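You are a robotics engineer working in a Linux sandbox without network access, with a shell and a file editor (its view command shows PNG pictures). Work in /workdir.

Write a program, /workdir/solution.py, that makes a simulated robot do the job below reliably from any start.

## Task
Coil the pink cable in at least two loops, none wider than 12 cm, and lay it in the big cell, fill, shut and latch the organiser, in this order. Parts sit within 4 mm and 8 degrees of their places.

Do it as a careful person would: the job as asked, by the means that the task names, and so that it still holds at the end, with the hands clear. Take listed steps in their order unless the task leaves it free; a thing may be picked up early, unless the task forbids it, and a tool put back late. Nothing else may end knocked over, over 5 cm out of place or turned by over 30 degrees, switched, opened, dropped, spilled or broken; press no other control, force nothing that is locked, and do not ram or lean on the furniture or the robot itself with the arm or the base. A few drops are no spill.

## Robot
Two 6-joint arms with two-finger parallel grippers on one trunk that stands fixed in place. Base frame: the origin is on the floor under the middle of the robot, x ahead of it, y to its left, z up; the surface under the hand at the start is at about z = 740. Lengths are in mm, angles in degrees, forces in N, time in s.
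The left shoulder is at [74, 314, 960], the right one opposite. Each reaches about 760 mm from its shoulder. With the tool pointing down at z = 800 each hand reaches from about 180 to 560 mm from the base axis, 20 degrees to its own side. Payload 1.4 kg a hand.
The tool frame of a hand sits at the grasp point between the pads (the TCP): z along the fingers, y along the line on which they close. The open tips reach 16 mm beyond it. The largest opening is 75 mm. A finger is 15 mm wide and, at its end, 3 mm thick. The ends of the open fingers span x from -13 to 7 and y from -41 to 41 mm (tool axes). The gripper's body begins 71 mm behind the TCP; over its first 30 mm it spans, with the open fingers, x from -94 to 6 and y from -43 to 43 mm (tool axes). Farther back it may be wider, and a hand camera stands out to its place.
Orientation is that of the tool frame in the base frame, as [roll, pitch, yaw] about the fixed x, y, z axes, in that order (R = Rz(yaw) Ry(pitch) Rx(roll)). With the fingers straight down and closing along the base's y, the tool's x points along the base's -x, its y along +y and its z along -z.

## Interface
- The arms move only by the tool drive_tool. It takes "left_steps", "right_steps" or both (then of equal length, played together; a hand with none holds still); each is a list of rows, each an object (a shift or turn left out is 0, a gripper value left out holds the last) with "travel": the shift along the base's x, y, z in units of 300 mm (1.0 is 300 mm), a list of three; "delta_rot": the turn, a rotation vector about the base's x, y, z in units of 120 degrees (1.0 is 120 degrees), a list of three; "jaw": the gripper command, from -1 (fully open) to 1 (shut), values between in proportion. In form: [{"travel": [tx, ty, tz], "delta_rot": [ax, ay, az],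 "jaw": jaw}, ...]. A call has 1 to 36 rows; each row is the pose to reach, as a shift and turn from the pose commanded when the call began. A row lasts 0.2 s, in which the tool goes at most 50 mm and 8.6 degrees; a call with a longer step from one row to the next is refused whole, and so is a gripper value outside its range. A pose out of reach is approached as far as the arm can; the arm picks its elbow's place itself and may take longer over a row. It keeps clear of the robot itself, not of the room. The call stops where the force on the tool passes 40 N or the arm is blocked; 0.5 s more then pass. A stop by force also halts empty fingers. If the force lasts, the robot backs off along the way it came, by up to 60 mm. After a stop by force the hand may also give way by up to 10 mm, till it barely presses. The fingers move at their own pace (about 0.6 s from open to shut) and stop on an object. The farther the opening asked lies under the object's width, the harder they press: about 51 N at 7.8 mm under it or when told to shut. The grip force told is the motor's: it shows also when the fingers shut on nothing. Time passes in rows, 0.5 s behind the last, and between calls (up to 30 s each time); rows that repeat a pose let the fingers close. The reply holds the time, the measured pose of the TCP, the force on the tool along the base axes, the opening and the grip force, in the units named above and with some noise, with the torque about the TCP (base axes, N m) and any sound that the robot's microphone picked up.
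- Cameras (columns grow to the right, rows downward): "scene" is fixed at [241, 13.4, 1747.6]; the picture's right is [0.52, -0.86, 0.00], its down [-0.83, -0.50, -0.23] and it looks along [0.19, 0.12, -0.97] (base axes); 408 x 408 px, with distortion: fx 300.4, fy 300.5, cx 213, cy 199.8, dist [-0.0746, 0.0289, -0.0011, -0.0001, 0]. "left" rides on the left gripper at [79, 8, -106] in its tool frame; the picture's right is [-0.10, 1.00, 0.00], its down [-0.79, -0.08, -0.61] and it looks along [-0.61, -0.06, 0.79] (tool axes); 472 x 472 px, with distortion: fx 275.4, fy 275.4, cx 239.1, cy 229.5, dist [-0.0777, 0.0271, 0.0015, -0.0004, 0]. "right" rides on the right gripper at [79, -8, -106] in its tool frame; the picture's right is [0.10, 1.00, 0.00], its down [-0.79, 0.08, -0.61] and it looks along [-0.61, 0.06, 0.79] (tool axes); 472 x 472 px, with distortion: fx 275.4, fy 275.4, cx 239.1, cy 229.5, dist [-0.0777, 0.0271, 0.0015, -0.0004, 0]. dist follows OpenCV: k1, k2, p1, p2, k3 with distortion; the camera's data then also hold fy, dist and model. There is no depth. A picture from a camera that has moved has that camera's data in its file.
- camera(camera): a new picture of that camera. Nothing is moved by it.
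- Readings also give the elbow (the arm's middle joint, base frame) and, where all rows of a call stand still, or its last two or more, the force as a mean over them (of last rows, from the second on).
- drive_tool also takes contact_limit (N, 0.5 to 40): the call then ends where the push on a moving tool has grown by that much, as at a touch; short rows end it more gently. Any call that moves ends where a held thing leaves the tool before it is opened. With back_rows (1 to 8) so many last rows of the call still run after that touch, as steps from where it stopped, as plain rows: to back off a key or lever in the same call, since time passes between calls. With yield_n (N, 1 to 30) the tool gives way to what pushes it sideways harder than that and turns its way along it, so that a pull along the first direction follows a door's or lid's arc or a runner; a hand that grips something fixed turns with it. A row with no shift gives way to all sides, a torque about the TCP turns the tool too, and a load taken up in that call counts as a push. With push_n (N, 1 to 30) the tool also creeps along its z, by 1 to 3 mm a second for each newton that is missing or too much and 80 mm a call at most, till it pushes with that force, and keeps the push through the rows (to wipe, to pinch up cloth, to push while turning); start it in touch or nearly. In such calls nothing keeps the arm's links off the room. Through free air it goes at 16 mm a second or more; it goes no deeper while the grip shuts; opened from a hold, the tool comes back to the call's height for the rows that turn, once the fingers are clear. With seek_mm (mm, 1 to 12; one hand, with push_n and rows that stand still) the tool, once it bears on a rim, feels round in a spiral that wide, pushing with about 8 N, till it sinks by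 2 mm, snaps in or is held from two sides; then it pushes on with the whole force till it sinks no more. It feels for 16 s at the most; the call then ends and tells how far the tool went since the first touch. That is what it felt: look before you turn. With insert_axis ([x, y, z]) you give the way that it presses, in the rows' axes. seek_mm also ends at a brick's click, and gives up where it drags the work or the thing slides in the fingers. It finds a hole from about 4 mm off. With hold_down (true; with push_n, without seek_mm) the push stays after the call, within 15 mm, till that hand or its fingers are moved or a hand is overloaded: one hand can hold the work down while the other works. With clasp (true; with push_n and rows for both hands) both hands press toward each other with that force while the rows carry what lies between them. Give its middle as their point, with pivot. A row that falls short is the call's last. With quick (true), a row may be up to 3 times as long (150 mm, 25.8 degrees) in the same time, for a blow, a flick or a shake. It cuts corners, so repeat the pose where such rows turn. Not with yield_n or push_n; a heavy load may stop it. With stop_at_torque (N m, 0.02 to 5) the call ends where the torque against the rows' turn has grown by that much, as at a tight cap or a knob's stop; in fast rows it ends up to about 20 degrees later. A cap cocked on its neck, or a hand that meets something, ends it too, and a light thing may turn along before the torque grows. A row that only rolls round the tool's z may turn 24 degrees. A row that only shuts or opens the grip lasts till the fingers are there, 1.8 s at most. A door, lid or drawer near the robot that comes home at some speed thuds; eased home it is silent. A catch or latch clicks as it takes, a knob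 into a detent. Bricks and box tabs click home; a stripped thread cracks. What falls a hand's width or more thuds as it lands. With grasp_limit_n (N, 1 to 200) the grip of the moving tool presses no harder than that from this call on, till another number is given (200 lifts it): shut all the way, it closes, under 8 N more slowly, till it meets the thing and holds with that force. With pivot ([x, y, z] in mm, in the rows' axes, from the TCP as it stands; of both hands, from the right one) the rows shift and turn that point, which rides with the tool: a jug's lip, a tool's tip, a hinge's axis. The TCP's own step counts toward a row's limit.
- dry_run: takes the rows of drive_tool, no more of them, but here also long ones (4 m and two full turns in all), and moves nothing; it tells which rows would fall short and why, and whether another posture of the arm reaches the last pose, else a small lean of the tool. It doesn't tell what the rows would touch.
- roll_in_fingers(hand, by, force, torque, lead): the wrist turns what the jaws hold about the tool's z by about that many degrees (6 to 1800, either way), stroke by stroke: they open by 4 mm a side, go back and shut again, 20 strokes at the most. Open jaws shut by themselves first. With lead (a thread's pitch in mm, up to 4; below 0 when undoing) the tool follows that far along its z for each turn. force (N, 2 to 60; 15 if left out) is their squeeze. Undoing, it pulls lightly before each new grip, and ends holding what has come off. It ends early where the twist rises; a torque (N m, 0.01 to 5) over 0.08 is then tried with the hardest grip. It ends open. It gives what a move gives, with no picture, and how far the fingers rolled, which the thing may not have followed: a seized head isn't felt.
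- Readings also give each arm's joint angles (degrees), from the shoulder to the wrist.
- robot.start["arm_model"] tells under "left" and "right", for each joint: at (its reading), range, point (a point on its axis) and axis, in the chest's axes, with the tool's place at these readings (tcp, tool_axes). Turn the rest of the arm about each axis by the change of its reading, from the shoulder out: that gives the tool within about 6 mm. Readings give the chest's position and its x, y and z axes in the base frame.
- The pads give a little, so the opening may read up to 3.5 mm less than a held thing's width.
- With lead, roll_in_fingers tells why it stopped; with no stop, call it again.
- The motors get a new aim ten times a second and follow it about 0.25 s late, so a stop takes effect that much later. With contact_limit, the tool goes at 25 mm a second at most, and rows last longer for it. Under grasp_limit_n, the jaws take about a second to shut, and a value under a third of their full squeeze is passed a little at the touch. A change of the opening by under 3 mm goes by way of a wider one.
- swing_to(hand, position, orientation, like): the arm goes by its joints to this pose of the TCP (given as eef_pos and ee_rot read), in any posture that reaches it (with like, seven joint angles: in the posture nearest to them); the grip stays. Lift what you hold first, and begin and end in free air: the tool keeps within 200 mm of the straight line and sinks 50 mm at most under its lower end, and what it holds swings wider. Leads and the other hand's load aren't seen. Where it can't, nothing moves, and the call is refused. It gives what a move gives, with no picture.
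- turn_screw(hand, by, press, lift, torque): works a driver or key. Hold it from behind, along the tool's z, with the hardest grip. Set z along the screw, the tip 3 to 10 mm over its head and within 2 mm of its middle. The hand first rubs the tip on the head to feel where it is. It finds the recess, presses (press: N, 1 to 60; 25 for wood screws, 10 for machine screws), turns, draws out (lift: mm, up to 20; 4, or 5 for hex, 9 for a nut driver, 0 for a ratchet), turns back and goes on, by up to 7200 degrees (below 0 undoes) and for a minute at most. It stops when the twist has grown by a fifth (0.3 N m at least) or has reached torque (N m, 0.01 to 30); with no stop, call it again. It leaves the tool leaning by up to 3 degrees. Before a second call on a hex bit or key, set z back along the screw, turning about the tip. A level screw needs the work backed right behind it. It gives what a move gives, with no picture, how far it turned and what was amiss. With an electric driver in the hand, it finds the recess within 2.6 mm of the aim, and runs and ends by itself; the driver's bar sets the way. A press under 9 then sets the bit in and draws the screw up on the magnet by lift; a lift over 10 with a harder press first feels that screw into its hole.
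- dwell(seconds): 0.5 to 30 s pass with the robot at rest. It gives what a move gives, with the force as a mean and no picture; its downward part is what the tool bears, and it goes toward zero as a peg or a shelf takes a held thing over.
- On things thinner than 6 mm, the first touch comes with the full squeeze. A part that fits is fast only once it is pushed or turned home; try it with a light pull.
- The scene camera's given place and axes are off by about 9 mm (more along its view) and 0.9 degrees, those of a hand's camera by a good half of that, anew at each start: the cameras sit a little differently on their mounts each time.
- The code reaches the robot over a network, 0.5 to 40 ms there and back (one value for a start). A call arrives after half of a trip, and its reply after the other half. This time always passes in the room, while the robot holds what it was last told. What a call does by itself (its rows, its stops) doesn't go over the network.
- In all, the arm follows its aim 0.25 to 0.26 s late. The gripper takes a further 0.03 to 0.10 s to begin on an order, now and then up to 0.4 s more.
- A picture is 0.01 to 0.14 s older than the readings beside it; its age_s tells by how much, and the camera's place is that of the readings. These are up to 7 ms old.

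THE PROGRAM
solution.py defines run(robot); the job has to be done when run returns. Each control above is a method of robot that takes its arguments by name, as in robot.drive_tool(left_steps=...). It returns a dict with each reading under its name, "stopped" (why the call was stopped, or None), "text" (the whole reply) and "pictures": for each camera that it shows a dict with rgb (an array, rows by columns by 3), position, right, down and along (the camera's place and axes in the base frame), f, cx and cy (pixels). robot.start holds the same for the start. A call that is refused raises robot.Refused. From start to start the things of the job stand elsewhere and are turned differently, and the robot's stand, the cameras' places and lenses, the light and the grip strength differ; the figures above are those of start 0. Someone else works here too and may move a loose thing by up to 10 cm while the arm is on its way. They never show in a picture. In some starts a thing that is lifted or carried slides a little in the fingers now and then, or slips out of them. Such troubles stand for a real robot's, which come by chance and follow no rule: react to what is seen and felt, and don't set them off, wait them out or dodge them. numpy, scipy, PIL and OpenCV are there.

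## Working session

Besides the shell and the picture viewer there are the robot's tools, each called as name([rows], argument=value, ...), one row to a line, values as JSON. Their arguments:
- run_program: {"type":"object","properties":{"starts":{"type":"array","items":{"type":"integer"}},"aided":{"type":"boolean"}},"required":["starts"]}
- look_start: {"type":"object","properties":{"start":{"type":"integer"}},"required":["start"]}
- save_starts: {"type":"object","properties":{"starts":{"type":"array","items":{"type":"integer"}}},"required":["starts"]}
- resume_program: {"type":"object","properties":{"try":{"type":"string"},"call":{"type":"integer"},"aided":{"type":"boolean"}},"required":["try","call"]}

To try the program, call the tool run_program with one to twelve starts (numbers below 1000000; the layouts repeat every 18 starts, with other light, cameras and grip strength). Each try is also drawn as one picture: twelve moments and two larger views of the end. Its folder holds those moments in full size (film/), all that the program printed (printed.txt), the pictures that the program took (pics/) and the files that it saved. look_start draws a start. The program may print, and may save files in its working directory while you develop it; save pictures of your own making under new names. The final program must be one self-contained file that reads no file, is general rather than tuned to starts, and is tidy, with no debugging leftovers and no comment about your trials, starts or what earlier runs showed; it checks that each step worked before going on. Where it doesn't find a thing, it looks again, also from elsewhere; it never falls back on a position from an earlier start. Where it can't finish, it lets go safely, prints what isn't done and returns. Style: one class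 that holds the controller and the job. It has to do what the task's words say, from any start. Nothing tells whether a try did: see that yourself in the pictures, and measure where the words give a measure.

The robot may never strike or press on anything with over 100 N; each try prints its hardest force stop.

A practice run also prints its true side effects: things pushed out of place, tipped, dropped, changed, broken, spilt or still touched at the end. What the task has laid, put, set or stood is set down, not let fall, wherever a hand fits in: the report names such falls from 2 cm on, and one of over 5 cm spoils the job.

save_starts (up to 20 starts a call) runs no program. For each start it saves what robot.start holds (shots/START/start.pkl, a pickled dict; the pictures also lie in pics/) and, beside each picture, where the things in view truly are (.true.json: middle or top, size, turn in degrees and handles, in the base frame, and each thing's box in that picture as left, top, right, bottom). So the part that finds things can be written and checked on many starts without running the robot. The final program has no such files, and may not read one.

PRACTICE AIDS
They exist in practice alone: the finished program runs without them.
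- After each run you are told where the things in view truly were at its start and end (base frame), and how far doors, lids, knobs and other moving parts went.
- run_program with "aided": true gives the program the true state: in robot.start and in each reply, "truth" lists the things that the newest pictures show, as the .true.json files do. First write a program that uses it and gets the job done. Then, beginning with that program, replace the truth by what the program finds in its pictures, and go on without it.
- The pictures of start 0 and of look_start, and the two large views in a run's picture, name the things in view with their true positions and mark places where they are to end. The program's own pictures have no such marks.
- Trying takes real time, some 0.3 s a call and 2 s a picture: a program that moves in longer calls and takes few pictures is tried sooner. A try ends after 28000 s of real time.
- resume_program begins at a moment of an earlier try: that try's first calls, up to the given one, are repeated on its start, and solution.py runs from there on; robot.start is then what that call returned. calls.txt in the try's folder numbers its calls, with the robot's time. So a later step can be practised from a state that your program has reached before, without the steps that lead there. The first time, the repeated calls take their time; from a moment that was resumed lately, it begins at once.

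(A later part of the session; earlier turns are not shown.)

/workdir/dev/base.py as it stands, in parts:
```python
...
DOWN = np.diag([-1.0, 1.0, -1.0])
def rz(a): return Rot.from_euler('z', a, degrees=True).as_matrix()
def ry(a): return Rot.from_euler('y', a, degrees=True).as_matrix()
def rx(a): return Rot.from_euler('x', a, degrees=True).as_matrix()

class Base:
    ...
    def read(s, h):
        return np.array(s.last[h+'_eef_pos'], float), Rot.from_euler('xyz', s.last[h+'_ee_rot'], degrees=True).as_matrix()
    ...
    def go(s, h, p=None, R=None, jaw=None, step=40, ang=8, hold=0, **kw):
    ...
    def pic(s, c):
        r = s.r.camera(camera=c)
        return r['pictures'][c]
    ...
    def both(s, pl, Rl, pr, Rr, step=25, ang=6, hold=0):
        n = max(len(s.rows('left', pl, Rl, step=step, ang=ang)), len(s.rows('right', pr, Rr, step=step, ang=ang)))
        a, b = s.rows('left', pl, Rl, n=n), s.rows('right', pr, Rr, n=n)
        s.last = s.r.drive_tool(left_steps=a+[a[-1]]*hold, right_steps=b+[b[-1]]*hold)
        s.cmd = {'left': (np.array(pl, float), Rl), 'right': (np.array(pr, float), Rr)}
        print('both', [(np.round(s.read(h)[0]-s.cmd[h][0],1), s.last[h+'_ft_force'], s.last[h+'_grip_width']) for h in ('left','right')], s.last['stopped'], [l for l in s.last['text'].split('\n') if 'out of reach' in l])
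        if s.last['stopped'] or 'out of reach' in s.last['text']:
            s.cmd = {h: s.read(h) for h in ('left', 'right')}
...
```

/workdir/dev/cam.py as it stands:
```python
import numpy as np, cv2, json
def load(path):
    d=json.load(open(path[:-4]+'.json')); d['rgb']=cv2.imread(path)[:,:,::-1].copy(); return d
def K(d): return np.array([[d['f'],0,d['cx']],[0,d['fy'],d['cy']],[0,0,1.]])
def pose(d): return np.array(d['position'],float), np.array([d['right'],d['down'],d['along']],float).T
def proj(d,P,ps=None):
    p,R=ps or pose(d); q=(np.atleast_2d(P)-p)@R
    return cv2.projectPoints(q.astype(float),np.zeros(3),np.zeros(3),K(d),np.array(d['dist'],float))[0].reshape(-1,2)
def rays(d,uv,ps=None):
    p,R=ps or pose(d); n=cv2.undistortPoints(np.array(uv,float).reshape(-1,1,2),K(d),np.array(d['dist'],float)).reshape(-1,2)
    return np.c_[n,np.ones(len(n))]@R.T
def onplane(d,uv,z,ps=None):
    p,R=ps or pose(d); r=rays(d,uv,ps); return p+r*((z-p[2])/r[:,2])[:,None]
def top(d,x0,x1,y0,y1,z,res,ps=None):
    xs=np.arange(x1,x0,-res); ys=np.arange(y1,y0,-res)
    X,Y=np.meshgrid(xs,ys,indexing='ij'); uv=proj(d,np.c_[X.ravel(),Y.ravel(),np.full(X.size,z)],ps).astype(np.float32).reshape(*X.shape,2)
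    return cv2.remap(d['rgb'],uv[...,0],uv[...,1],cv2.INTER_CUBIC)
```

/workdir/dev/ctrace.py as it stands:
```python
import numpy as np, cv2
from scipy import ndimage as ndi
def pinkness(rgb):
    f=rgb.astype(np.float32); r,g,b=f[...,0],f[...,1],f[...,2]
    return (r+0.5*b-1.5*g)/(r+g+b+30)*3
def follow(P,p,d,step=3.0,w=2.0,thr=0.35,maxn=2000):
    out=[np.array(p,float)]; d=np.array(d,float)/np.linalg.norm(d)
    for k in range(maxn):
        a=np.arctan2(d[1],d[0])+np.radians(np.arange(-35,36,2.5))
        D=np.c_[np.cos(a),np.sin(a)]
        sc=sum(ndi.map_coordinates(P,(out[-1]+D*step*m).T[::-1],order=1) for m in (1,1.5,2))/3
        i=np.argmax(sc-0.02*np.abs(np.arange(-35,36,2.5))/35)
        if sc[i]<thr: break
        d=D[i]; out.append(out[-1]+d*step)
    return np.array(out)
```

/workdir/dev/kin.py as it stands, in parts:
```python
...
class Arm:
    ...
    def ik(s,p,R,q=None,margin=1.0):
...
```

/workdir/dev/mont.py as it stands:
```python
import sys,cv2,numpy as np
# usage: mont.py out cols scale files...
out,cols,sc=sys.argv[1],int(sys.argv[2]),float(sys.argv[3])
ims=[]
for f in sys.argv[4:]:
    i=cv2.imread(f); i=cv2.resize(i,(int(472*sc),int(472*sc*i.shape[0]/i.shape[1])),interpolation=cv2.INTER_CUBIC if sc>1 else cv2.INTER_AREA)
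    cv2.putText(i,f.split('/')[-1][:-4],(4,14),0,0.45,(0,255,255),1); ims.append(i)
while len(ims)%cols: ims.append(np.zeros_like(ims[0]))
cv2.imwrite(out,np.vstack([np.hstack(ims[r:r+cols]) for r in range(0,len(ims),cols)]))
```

View /workdir/v/a.png

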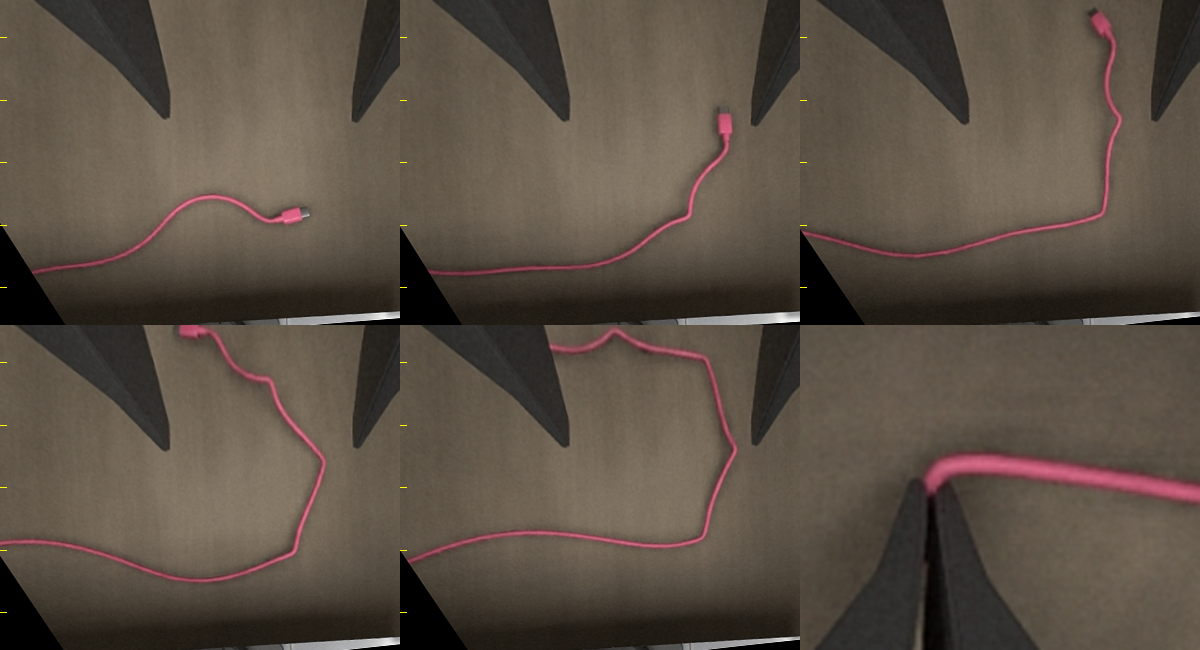

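```bash
cd /workdir
cat > dev/plan.py <<'E'
from scipy import ndimage as ndi
def topmask(d, x0, x1, y0, y1, z=743):
    X, Y = np.meshgrid(np.arange(x0, x1), np.arange(y0, y1), indexing='ij')
    uv = proj(d, np.c_[X.ravel(), Y.ravel(), np.full(X.size, z)]).astype(np.float32).reshape(*X.shape, 2)
    return cv2.remap(pinkness(d['rgb']), uv[..., 0], uv[..., 1], cv2.INTER_LINEAR)
def standing(M, j0):
    """x index for each y index from j0 up: best smooth path through the pink"""
    S = np.clip(M, 0, 0.8); n, m = S.shape
    acc = S[:, m-1].copy(); back = []
    for j in range(m-2, j0-1, -1):
        opts = np.stack([np.roll(acc, -k) - 0.12*k*k for k in (-1, 0, 1)])
        b = opts.argmax(0); back.append(b-1); acc = opts.max(0) + S[:, j]*(1 if j < j0+130 else 3)
    i = int(acc.argmax()); xs = [i]
    for b in back[::-1]:
        i = (i + b[i]) % n; xs.append(i)
    return ndi.gaussian_filter1d(np.array(xs, float), 4, mode='nearest')
def bundle(M, g, yaw):
    """grip near g (index coords) that takes in the strands beside it"""
    B = (M > 0.45); D = ndi.distance_transform_edt(~B)
    best = None
    for da in (0, -12, 12, -24, 24):
        t = np.array([np.cos(np.radians(yaw+da)), np.sin(np.radians(yaw+da))]); nrm = np.array([-t[1], t[0]])
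        u = np.arange(-45, 66)
        line = ndi.map_coordinates(M, (g[None]+u[:, None]*nrm).T, order=1) > 0.45
        clear = np.min([ndi.map_coordinates(D, (g[None]+u[:, None]*nrm+k*t).T, order=1) for k in (-6, 0, 6)], 0)
        for a in range(0, 40, 2):
            for b in range(52, len(u), 2):
                if b-a > 72: break
                inside = np.flatnonzero(line[a:b])
                if not len(inside): continue
                far = u[a:b][inside]
                got = np.sum((far > -28) & (far < 45))
                sc = min(got, 14) + 1.2*min(clear[a], clear[b], 9) - 0.04*(b-a) - 0.05*abs(da)
                if best is None or sc > best[0]:
                    best = (sc, g+nrm*(u[a]+u[b])/2, yaw+da, b-a-3, got, min(clear[a], clear[b]))
    return best[1:]
E
cat dev/base.py dev/cam.py dev/ctrace.py dev/plan.py > solution.py; cat >> solution.py <<'E'
def run(robot):
    s = Base(robot)
    X = 250; Y = -380; STEP = 66
    def look():
        s.go('right', [X+15,Y+30,925], rz(0)@ry(-6)@DOWN, jaw=-1, hold=1); return s.pic('right')
    def RL(y): return rz(np.interp(y, [0, 400], [10, 90]))@DOWN
    def bend(span, phi):
        s.both([X,Y+span+12,790], RL(Y+span), [X,Y,758], rz(-90)@DOWN, hold=1)
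        span = np.linalg.norm(s.read('left')[0]-s.read('right')[0]); print('span', span)
        s.go('right', R=rz(-90+phi)@DOWN, hold=1)
        s.go('left', [X,Y+span-20,785])
        s.go('right', [X,Y,752], rz(-90+phi-40)@DOWN)
        s.go('right', jaw=0.2, hold=2)
        s.go('right', [X,Y,800], step=25)
        return span
    span = bend(915, 160)
    for k in range(8):
        d = look(); o = np.array([X-70, Y-100])
        M = topmask(d, o[0], X+180, o[1], Y+230)
        yy = 100+STEP+(25 if k==0 else 10)
        xs = standing(M, yy-12)
        g = np.array([xs[12], yy]); yaw = np.clip(np.degrees(np.arctan2(-24, xs[0]-xs[24])), -100, -60)
        c, yaw, w, got, clr = bundle(M, g, yaw); print('grasp', g+o, c+o, yaw, w, got, clr)
        im = top(d, o[0]-1, X+179, o[1]-1, Y+229, 743, 1)[:,:,::-1].copy()
        n = np.array([-np.sin(np.radians(yaw)), np.cos(np.radians(yaw))])
        for q in (c+n*w/2, c-n*w/2, g): cv2.circle(im, (int(329-q[1]), int(249-q[0])), 3, (0,255,0))
        cv2.imwrite(f'top{k}.png', im)
        R = rz(max(yaw,-125))@DOWN; c = c+o
        s.go('right', [c[0],c[1],790], R, jaw=1-2*w/75)
        s.go('right', [c[0],c[1],747], R, step=15, hold=1)
        s.go('right', jaw=1, hold=3)
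        s.go('right', [c[0],c[1],762])
        span = bend(span-STEP, 160 if k < 2 else 140)
    d = look(); cv2.imwrite('top9.png', top(d, o[0]-1, X+179, o[1]-1, Y+229, 743, 1)[:,:,::-1])
    print(' '*1500)
E
```

```text
(no output)
```

resume_program(try="006_start13", call=26, aided=true)

```text
start 13: the program crashed; ended at 125 s after 56 calls; force stops 0; side effects: guest lead c on the floor; guest lead on the floor; guest lead a is still touched; picture: runs/012_start13/film.png
truly, at the start (base frame, mm): pink cable middle [277.0, -136.0, 742.0]; big cell top [363.0, 90.0, 742.0], turned -100.0 degrees; guest cable organiser middle [366.0, 123.0, 753.0], turned -100.0 degrees; strapped white cable middle [410.0, 183.0, 752.0], turned -100.0 degrees; strapped white cable middle [439.0, 411.0, 750.0], turned 117.0 degrees; small pink plug middle [364.0, -117.0, 743.0], turned -127.0 degrees; wide pink plug middle [401.0, -70.0, 744.0], turned -127.0 degrees; organiser lid middle [497.0, 101.0, 751.0], turned to 188.4 degrees (shut 0.0, open 200.0)
truly, at the end (base frame, mm): pink cable middle [158.0, 186.0, 423.0]; big cell top [363.0, 90.0, 742.0], turned -100.0 degrees; guest cable organiser middle [366.0, 123.0, 753.0], turned -100.0 degrees; strapped white cable middle [410.0, 183.0, 752.0], turned -100.0 degrees; strapped white cable middle [439.0, 411.0, 750.0], turned 117.0 degrees; wide pink plug middle [256.0, 287.0, 775.0], turned -25.0 degrees; organiser lid middle [497.0, 101.0, 751.0], turned to 188.4 degrees (shut 0.0, open 200.0)
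truly, parts that move: organiser lid turns from 0 (shut) to 200 (open) degrees: 188.4 at the start, 188.4 to 188.4 on the way, 188.4 at the end
F [1.4, -0.6, -0.2] w 0.0 None t 99.5
left cmd [250.  340.1 785. ] err [ 0.3 -2.   0. ] rot [-1.6  0.5  0. ] F [1.0, 1.2, -1.0] w 14.4 None t 100.2
right cmd [ 250. -380.  752.] err [-0.4  2.3  3.1] rot [0.4 0.1 1.8] F [-0.8, 0.8, 3.0] w 0.0 None t 102.0
right cmd [ 250. -380.  752.] err [-2.1 15.   4.1] rot [4.3 0.6 1.3] F [-0.8, 4.1, 5.6] w 29.6 None t 103.3
right cmd [ 250. -380.  800.] err [-3.2  3.5 -2.8] rot [1.1 0.5 1.2] F [0.1, 0.7, -0.8] w 30.0 None t 104.2
right cmd [ 265. -350.  925.] err [-2.5 -0.4 -2.4] rot [-0.1  0.6  1.3] F [-0.6, -0.2, -1.1] w 74.9 None t 105.8
grasp [ 284.61680481 -304.        ] [ 278.62667662 -303.65595891] -93.28715338453908 35 4 9.412604330438912
right cmd [ 278.6 -303.7  790. ] err [ 2.9 -0.6  2.6] rot [-0.2 -0.4  1.3] F [-0.7, -0.6, 1.9] w 35.0 None t 108.9
right cmd [ 278.6 -303.7  747. ] err [ 3.5 -0.8  8.6] rot [-0.1 -0.5  1.3] F [-1.4, -2.6, 12.4] w 35.0 None t 110.2
right cmd [ 278.6 -303.7  747. ] err [-8.1  1.9  8.5] rot [0.7 1.9 1.6] F [-2.4, -2.0, 13.5] w 1.5 None t 112.0
right cmd [ 278.6 -303.7  762. ] err [-6.5  1.4 -1. ] rot [0.7 1.5 1.6] F [0.1, -0.8, -2.0] w 1.5 None t 112.7
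both [(array([ 1.8, -3.3, -1. ]), [0.6, 0.6, -0.6], 14.4), (array([0.1, 1.7, 0.4]), [-0.8, 1.5, 0.9], 1.5)] None []
span 681.7891609581367
right cmd [ 250. -380.  758.] err [ 5.1 -3.6  2.4] rot [-1.2 -0.3  1. ] F [2.3, -1.1, 2.7] w 0.8 None t 118.6
left cmd [250.  281.8 785. ] err [ 1.2 -3.8  0.4] rot [-1.5  0.3 -0. ] F [-0.3, 1.2, 0.3] w 14.4 None t 119.3
right cmd [ 250. -380.  752.] err [ 1.8 -0.5  6. ] rot [-0.5  0.   2. ] F [-1.6, 0.4, 5.9] w 0.8 None t 121.1
right cmd [ 250. -380.  752.] err [-0.1  7.2  6.4] rot [1.7 0.4 1.5] F [-1.2, 2.5, 8.4] w 29.6 None t 122.4
right cmd [ 250. -380.  800.] err [-1.   3.9 -3. ] rot [1.  0.7 1.4] F [1.6, -0.9, -1.1] w 30.0 None t 123.4
right cmd [ 265. -350.  925.] err [-0.7  0.6 -3.3] rot [-0.   0.7  1.3] F [-0.2, -0.2, -1.5] w 74.9 None t 124.9
Traceback (most recent call last):
  File "solution.py", line 147, in run
    c, yaw, w, got, clr = bundle(M, g, yaw); print('grasp', g+o, c+o, yaw, w, got, clr)
                          ~~~~~~^^^^^^^^^^^
  File "solution.py", line 124, in bundle
    return best[1:]
           ~~~~^^^^
TypeError: 'NoneType' object is not subscriptable
```

```bash
cd /workdir; ls runs/012_start13; python dev/mont.py v/a.png 4 1 $(ls runs/012_start13/top*.png); python dev/mont.py v/b.png 5 0.6 $(ls runs/012_start13/pics/*right.png); cut -c1-150 runs/012_start13/printed.txt | head -42
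```

```text
calls.txt
film
film.png
pics
printed.txt
solution.py
top0.png
top1.png
top2.png
top3.png
both [(array([-0.1, -7.4,  5.3]), [-1.4, -4.4, 0.7], 14.4), (array([-1.2,  3.8,  4.7]), [-0.7, 1.9, 0.9], 9.9)] None []
span 916.3807123679545
right cmd [ 250. -380.  758.] err [-10.5  17.8   0.6] rot [ 5.4  2.5 -2. ] F [1.7, 5.7, 4.7] w 9.9 None t 41.5
left cmd [250.  516.4 785. ] err [ -1.1 -10.5   2. ] rot [-3.2 -0.   0. ] F [0.4, -0.3, -0.7] w 14.4 None t 42.3
right cmd [ 250. -380.  752.] err [-1.4  5.4  4.3] rot [ 1.3  0.6 -0.1] F [-1.5, 2.5, 2.6] w 9.9 None t 44.0
right cmd [ 250. -380.  752.] err [-4.1 11.1  4.9] rot [ 3.1  1.1 -0.6] F [-1.2, 4.0, 7.4] w 29.3 None t 45.4
right cmd [ 250. -380.  800.] err [-1.9  4.  -1. ] rot [ 0.9  0.5 -0.7] F [0.4, 0.8, -1.4] w 29.6 None t 46.3
right cmd [ 265. -350.  925.] err [ 0.7 -1.9 -0.2] rot [ 0.   0.7 -0.1] F [-0.4, -1.6, -2.1] w 74.9 None t 47.9
grasp [ 281.66068458 -289.        ] [ 280.01101925 -290.13075385] -55.57153019055933 31 6 9.243806930888006
right cmd [ 280.  -290.1  790. ] err [ 2.3 -0.5  3.9] rot [ 0.1 -0.1 -0.4] F [0.7, -0.6, -0.5] w 31.2 None t 50.0
right cmd [ 280.  -290.1  747. ] err [ 4.6 -1.   8.5] rot [ 0.1 -0.5 -0.5] F [0.6, -1.3, 9.9] w 31.2 None t 51.4
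right cmd [ 280.  -290.1  747. ] err [-5.3 -4.4  8.5] rot [-0.8  1.7 -0.4] F [-0.4, -4.0, 12.6] w 0.8 None t 53.1
right cmd [ 280.  -290.1  762. ] err [-5.6 -2.9 -0.8] rot [-0.5  1.6 -0.3] F [0.0, -0.2, 0.5] w 0.0 stopped in row 1 (right hand): the held thing left
[]
both [(array([-0.2, -4.7, -1.6]), [-0.5, 0.5, -0.8], 14.4), (array([ 0.5,  3. , -0.5]), [-0.2, -0.4, 0.8], 0.0)] None []
span 855.2586684740472
right cmd [ 250. -380.  758.] err [3.  1.1 0.2] rot [ 0.3 -0.1 -0.3] F [0.9, -0.1, 1.2] w 0.0 None t 61.2
left cmd [250.  455.3 785. ] err [ 0.5 -4.5 -1.1] rot [-1.8  0.  -0.2] F [0.9, 0.8, -1.5] w 14.4 None t 62.0
right cmd [ 250. -380.  752.] err [1.2 0.6 3.8] rot [-0.2 -0.   0.9] F [-0.8, 0.4, 4.3] w 0.0 None t 63.7
right cmd [ 250. -380.  752.] err [-5.1 12.1  4.8] rot [ 3.4  1.5 -0.1] F [-0.4, 3.2, 8.3] w 29.6 None t 65.1
right cmd [ 250. -380.  800.] err [-3.   4.2 -1.7] rot [ 0.7  0.8 -0. ] F [1.3, 1.1, -1.1] w 30.0 None t 66.0
right cmd [ 265. -350.  925.] err [-3.2  0.5 -2. ] rot [ 0.2  0.8 -0.1] F [-0.1, -0.4, -1.0] w 74.9 None t 67.5
grasp [ 274.78463478 -304.        ] [ 273.79413275 -304.1374981 ] -82.09690209839 21 5 9.202335085712125
right cmd [ 273.8 -304.1  790. ] err [ 3.2 -2.1  1.9] rot [-0.2 -0.5  0.2] F [-0.6, -0.2, 1.3] w 20.5 None t 70.4
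right cmd [ 273.8 -304.1  747. ] err [ 4.7 -0.6  8.7] rot [-0.1 -0.7  0.2] F [-0.9, -2.9, 14.1] w 20.9 None t 71.8
right cmd [ 273.8 -304.1  747. ] err [-5.  -1.1  8.5] rot [0.1 1.4 0.3] F [-2.8, -3.8, 14.6] w 0.0 None t 73.3
right cmd [ 273.8 -304.1  762. ] err [-4.  -0.4 -2.8] rot [0.  1.1 0.3] F [1.9, 0.0, -1.7] w 0.0 None t 74.0
both [(array([ 0.7, -2.8, -0.7]), [0.4, 1.9, -1.2], 14.4), (array([-1.9,  1.8,  0.1]), [-0.1, 0.6, 0.3], 0.0)] None []
span 797.3149252334362
right cmd [ 250. -380.  758.] err [-0.8  1.1  0.1] rot [ 0.2  0.7 -0.6] F [1.6, 0.0, 1.3] w 0.0 None t 80.5
left cmd [250.  397.3 785. ] err [ 0.9 -3.  -0.8] rot [-1.7  0.  -0.2] F [0.7, 0.1, -0.6] w 14.4 None t 81.3
right cmd [ 250. -380.  752.] err [1.  0.9 3.9] rot [-0.   0.2  0.7] F [-0.8, 1.0, 1.8] w 0.0 None t 83.0
right cmd [ 250. -380.  752.] err [-5.8 13.3  4.8] rot [2.9 1.7 0.4] F [-0.2, 3.9, 8.6] w 29.6 None t 84.4
right cmd [ 250. -380.  800.] err [-2.6  2.9 -2.1] rot [0.7 0.8 0.1] F [-0.1, 0.3, -0.3] w 30.0 None t 85.3
right cmd [ 265. -350.  925.] err [-1.2 -0.1 -3.7] rot [-0.   0.6  0.3] F [-0.2, -0.1, -0.7] w 74.9 None t 86.8
grasp [ 276.61504458 -304.        ] [ 276.61504458 -304.        ] -88.13944739035274 23 4 10.142456328043627
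right cmd [ 276.6 -304.   790. ] err [ 2.3 -1.7  2.3] rot [-0.4 -0.4  0.2] F [-0.4, -0.9, 1.1] w 23.2 None t 89.9
right cmd [ 276.6 -304.   747. ] err [ 3.3 -1.6  8.7] rot [-0.2 -0.5  0.3] F [-2.1, -2.7, 13.8] w 23.2 None t 91.3
right cmd [ 276.6 -304.   747. ] err [-7.2 -1.4  9.2] rot [0.  1.8 0.5] F [-2.2, -2.6, 15.5] w 0.0 None t 92.8
right cmd [ 276.6 -304.   762. ] err [-5.6 -0.3 -2. ] rot [-0.1  1.5  0.4] F [0.8, 0.4, -2.1] w 0.0 None t 93.6
both [(array([ 2.3, -1.9, -0.5]), [1.2, 0.9, -0.8], 14.4), (array([-1.7,  2. ,  0. ]), [-1.0, 2.0, 1.4], 0.0)] None []
span 740.0814887564748
```

View /workdir/v/b.png

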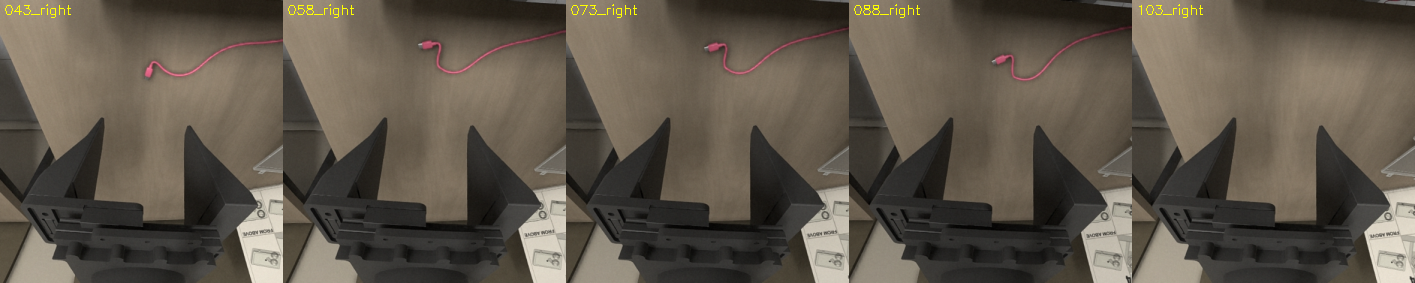

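```bash
cd /workdir
cat > /tmp/r.py <<'E'
import sys; sys.path.insert(0,'dev')
from cam import *
ims=[]
for p in ['runs/011_start13/pics/042_right.png','runs/012_start13/pics/043_right.png']+[f'shots/{k}/pics/000_right.png' for k in (0,2,5,7,9,16)]:
    d=load(p); g=np.log(d['rgb'].astype(np.float32).mean(2)+5)
    b=cv2.GaussianBlur(g,(0,0),1.3)-cv2.GaussianBlur(g,(0,0),8)
    ims.append(cv2.resize(np.clip(128+b*2500,0,255).astype(np.uint8),(380,380),interpolation=cv2.INTER_AREA))
cv2.imwrite('v/a.png',np.vstack([np.hstack(ims[:4]),np.hstack(ims[4:])]))
E
python /tmp/r.py
```

```text
(no output)
```

View /workdir/v/a.png

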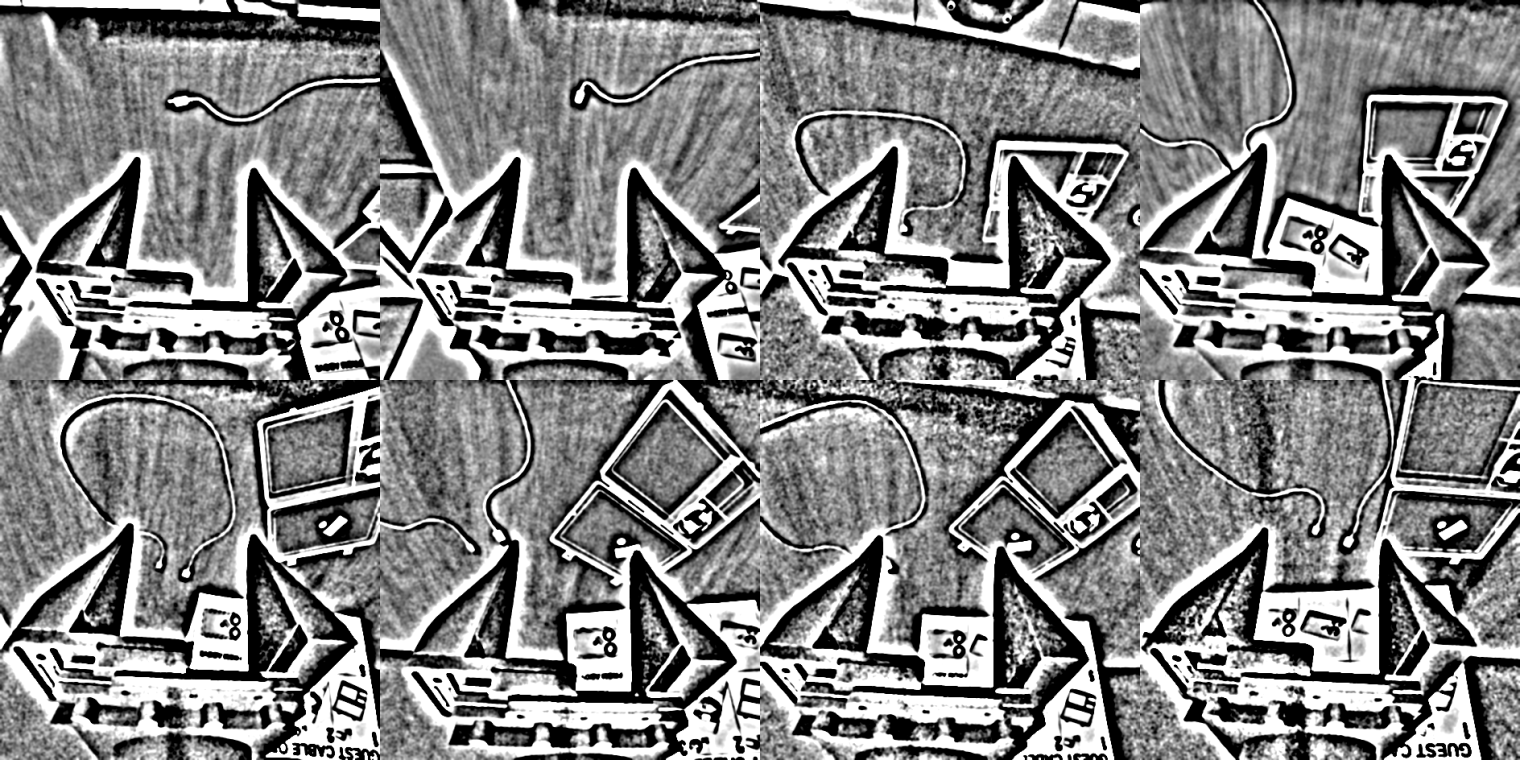

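```bash
cd /workdir; cat dev/base.py dev/cam.py dev/kin.py > solution.py; cat >> solution.py <<'E'
import pickle, builtins
def run(robot):
    s = Base(robot); pr = builtins.print; builtins.print = lambda *a, **k: None
    chest = np.array(robot.start['chest position']); log = []
    arms = {h: Arm(robot.start['arm_model'][h], chest) for h in ('left','right')}
    T = {t['name']: t for t in robot.start['truth']}
    C = np.array(T['guest cable organiser']['centre'][:2]); K0 = np.array(T['pink cable']['centre'][:2])
    def shot(h, c, psi, pitch, z, roll=0):
        R = rz(psi)@ry(pitch)@rx(roll)@DOWN
        cam = R@np.array([79, 0, -106.]); ray = R@np.array([-np.sin(np.radians(17)), 0, np.cos(np.radians(17))])
        p = np.r_[c - cam[:2] - ray[:2]*(z+cam[2]-745)/-ray[2], z]
        q, e = arms[h].ik(p, R, margin=3)
        if e > 1 or p[0] > 440: pr('skip', h, psi, pitch, z); return
        s.go(h, p, R, step=45, ang=8.4, hold=1); r = robot.camera(camera=h); d = r['pictures'][h]
        log.append(dict(h=h, pic=d, q=s.last[h+'_joint angles'], p=s.last[h+'_eef_pos'], rot=s.last[h+'_ee_rot']))
    home = dict(s.cmd)
    for a in [(0,0,930),(-60,0,930),(50,0,930),(0,-15,900),(0,0,850)]: shot('right', K0, *a)
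    for a in [(0,0,930),(45,0,930),(90,0,900),(45,-20,900),(0,-20,950),(-40,0,900),(0,0,870,20),(20,0,850)]: shot('right', C, *a)
    s.go('right', [280,-350,950], DOWN)
    for a in [(0,0,930),(-45,0,930),(-90,0,900),(-45,-20,900),(0,-20,950),(40,0,900),(0,0,870,-20),(-20,0,850)]: shot('left', C, *a)
    pickle.dump(dict(log=log, truth=robot.start['truth'], model=robot.start['arm_model'], chest=chest), open('cal.pkl','wb'))
    pr(len(log))
E
```

```text
(no output)
```

run_program(starts=[13,2,5], aided=true)

```text
start 13: the program ran to its end; ended at 35 s after 33 calls; force stops 0; side effects: none; picture: runs/013_start13/film.png
truly, at the start (base frame, mm): pink cable middle [277.0, -136.0, 742.0]; big cell top [363.0, 90.0, 742.0], turned -100.0 degrees; guest cable organiser middle [366.0, 123.0, 753.0], turned -100.0 degrees; strapped white cable middle [410.0, 183.0, 752.0], turned -100.0 degrees; strapped white cable middle [439.0, 411.0, 750.0], turned 117.0 degrees; small pink plug middle [364.0, -117.0, 743.0], turned -127.0 degrees; wide pink plug middle [401.0, -70.0, 744.0], turned -127.0 degrees; organiser lid middle [497.0, 101.0, 751.0], turned to 188.4 degrees (shut 0.0, open 200.0)
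truly, at the end (base frame, mm): pink cable middle [277.0, -136.0, 742.0]; big cell top [363.0, 90.0, 742.0], turned -100.0 degrees; guest cable organiser middle [366.0, 123.0, 753.0], turned -100.0 degrees; strapped white cable middle [410.0, 183.0, 752.0], turned -100.0 degrees; strapped white cable middle [439.0, 411.0, 750.0], turned 117.0 degrees; organiser lid middle [497.0, 101.0, 751.0], turned to 188.4 degrees (shut 0.0, open 200.0); wide pink plug middle [401.0, -70.0, 744.0], turned -127.0 degrees; small pink plug middle [364.0, -117.0, 743.0], turned -127.0 degrees; leaflet middle [719.0, 193.0, 873.0], turned -75.0 degrees
truly, parts that move: organiser lid turns from 0 (shut) to 200 (open) degrees: 188.4 at the start, 188.4 to 188.4 on the way, 188.4 at the end; right organiser latch turns from 0 (shut) to 110 (open) degrees: 88 at the start, 88 to 88 on the way, 88 at the end; left organiser latch turns from 0 (shut) to 110 (open) degrees: 88 at the start, 88 to 88 on the way, 88 at the end
skip right 0 0 930
skip right 45 0 930
skip right 90 0 900
skip right -40 0 900
skip right 20 0 850
16

start 2: the program ran to its end; ended at 37 s after 35 calls; force stops 0; side effects: none; picture: runs/013_start2/film.png
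truly, at the start (base frame, mm): pink cable middle [352.0, -336.0, 742.0]; big cell top [382.0, 11.0, 742.0], turned -81.0 degrees; guest cable organiser middle [375.0, 43.0, 753.0], turned -81.0 degrees; strapped white cable middle [397.0, 115.0, 752.0], turned -81.0 degrees; strapped white cable middle [335.0, 274.0, 750.0], turned -89.0 degrees; organiser lid middle [505.0, 65.0, 751.0], turned to 188.4 degrees (shut 0.0, open 200.0); wide pink plug middle [490.0, -249.0, 744.0], turned -68.0 degrees; small pink plug middle [512.0, -305.0, 743.0], turned -68.0 degrees; leaflet middle [709.0, -5.0, 873.0], turned -105.0 degrees
truly, at the end (base frame, mm): pink cable middle [352.0, -336.0, 742.0]; big cell top [382.0, 11.0, 742.0], turned -81.0 degrees; guest cable organiser middle [375.0, 43.0, 753.0], turned -81.0 degrees; strapped white cable middle [397.0, 115.0, 752.0], turned -81.0 degrees; strapped white cable middle [335.0, 274.0, 750.0], turned -89.0 degrees; organiser lid middle [505.0, 65.0, 751.0], turned to 188.4 degrees (shut 0.0, open 200.0); right organiser latch middle [587.0, 21.0, 743.0], turned to 88.0 degrees (shut 0.0, open 110.0); left organiser latch middle [569.0, 132.0, 743.0], turned to 88.0 degrees (shut 0.0, open 110.0); wide pink plug middle [490.0, -249.0, 744.0], turned -68.0 degrees; small pink plug middle [512.0, -305.0, 743.0], turned -68.0 degrees; leaflet middle [709.0, -5.0, 873.0], turned -105.0 degrees
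truly, parts that move: organiser lid turns from 0 (shut) to 200 (open) degrees: 188.4 at the start, 188.4 to 188.4 on the way, 188.4 at the end; left organiser latch turns from 0 (shut) to 110 (open) degrees: 88 at the start, 88 to 88 on the way, 88 at the end; right organiser latch turns from 0 (shut) to 110 (open) degrees: 88 at the start, 88 to 88 on the way, 88 at the end
skip right 0 0 930
skip right 45 0 930
skip right 90 0 900
skip right 20 0 850
17

start 5: the program ran to its end; ended at 34 s after 43 calls; force stops 0; side effects: none; picture: runs/013_start5/film.png
truly, at the start (base frame, mm): pink cable middle [343.0, -236.0, 742.0]; big cell top [258.0, -6.0, 742.0], turned -67.0 degrees; guest cable organiser middle [243.0, 24.0, 753.0], turned -67.0 degrees; strapped white cable middle [248.0, 99.0, 752.0], turned -67.0 degrees; strapped white cable middle [244.0, 220.0, 750.0], turned -149.0 degrees; organiser lid middle [365.0, 75.0, 751.0], turned to 188.4 degrees (shut 0.0, open 200.0); small pink plug middle [509.0, -220.0, 743.0], turned -103.0 degrees; wide pink plug middle [523.0, -162.0, 744.0], turned -103.0 degrees; leaflet middle [679.0, 81.0, 873.0], turned -93.0 degrees
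truly, at the end (base frame, mm): pink cable middle [343.0, -236.0, 742.0]; big cell top [258.0, -6.0, 742.0], turned -67.0 degrees; guest cable organiser middle [243.0, 24.0, 753.0], turned -67.0 degrees; strapped white cable middle [248.0, 99.0, 752.0], turned -67.0 degrees; strapped white cable middle [244.0, 220.0, 750.0], turned -149.0 degrees; organiser lid middle [365.0, 75.0, 751.0], turned to 188.4 degrees (shut 0.0, open 200.0); left organiser latch middle [411.0, 155.0, 743.0], turned to 88.0 degrees (shut 0.0, open 110.0); small pink plug middle [509.0, -220.0, 743.0], turned -103.0 degrees; wide pink plug middle [523.0, -162.0, 744.0], turned -103.0 degrees; leaflet middle [679.0, 81.0, 873.0], turned -93.0 degrees
truly, parts that move: organiser lid turns from 0 (shut) to 200 (open) degrees: 188.4 at the start, 188.4 to 188.4 on the way, 188.4 at the end; left organiser latch turns from 0 (shut) to 110 (open) degrees: 88 at the start, 88 to 88 on the way, 88 at the end; right organiser latch turns from 0 (shut) to 110 (open) degrees: 88 at the start, 88 to 88 on the way, 88 at the end
21
```

```bash
cd /workdir; ls -la --time-style=full-iso runs/*/cal.pkl
```

```text
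-rw-r--r-- 1 agent agent 10706796 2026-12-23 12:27:02.152514303 +0000 runs/013_start13/cal.pkl
-rw-r--r-- 1 agent agent 11375900 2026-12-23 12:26:59.980318375 +0000 runs/013_start2/cal.pkl
-rw-r--r-- 1 agent agent 14051760 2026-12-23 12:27:05.396318573 +0000 runs/013_start5/cal.pkl
```

```bash
cd /workdir; ls runs/013_start5/pics | grep png | tr '\n' ' '; f=($(ls runs/013_start5/pics/*.png | grep -v scene)); python dev/mont.py v/a.png 3 1.1 ${f[7]} ${f[8]} ${f[14]} ${f[15]} ${f[17]} ${f[22]}; python - <<'E'
import pickle
D=pickle.load(open('/workdir/runs/013_start5/cal.pkl','rb'))
print({k:v for k,v in D['log'][5]['pic'].items() if k!='rgb'}); print(D['log'][5]['q'])
for t in D['truth']:
    if 'latch' in t['name'] or 'lid' in t['name']: print(t)
E
```

```text
000_left.png 000_right.png 000_scene.png 002_right.png 004_right.png 007_right.png 009_right.png 011_right.png 013_right.png 016_right.png 018_right.png 020_right.png 022_right.png 024_right.png 026_right.png 028_right.png 032_left.png 034_left.png 037_left.png 039_left.png 041_left.png 044_left.png 046_left.png 048_left.png {'position': array([ 198.7,  -84.8, 1002.9]), 'right': array([-0.1032,  0.9947, -0.0057]), 'down': array([0.786 , 0.085 , 0.6123]), 'along': array([ 0.6096,  0.0587, -0.7906]), 'f': 275.4, 'cx': 239.1, 'cy': 229.5, 'fy': 275.4, 'dist': array([-0.0777,  0.0271,  0.0015, -0.0004,  0.    ]), 'model': 'radial', 'age_s': 0.043}
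[40.3, 18.6, 0.0, 101.5, 60.1, 90.3, 40.0]
{'name': 'organiser lid', 'centre': [365.0, 75.0, 751.0], 'handles': [[424.0, 99.0, 744.0]], 'moves': 'turns', 'axis': [-0.38, 0.92, 0.0], 'pivot': [306.0, 50.0, 767.0], 'now': 188.4, 'shut_open': [0.0, 200.0]}
```

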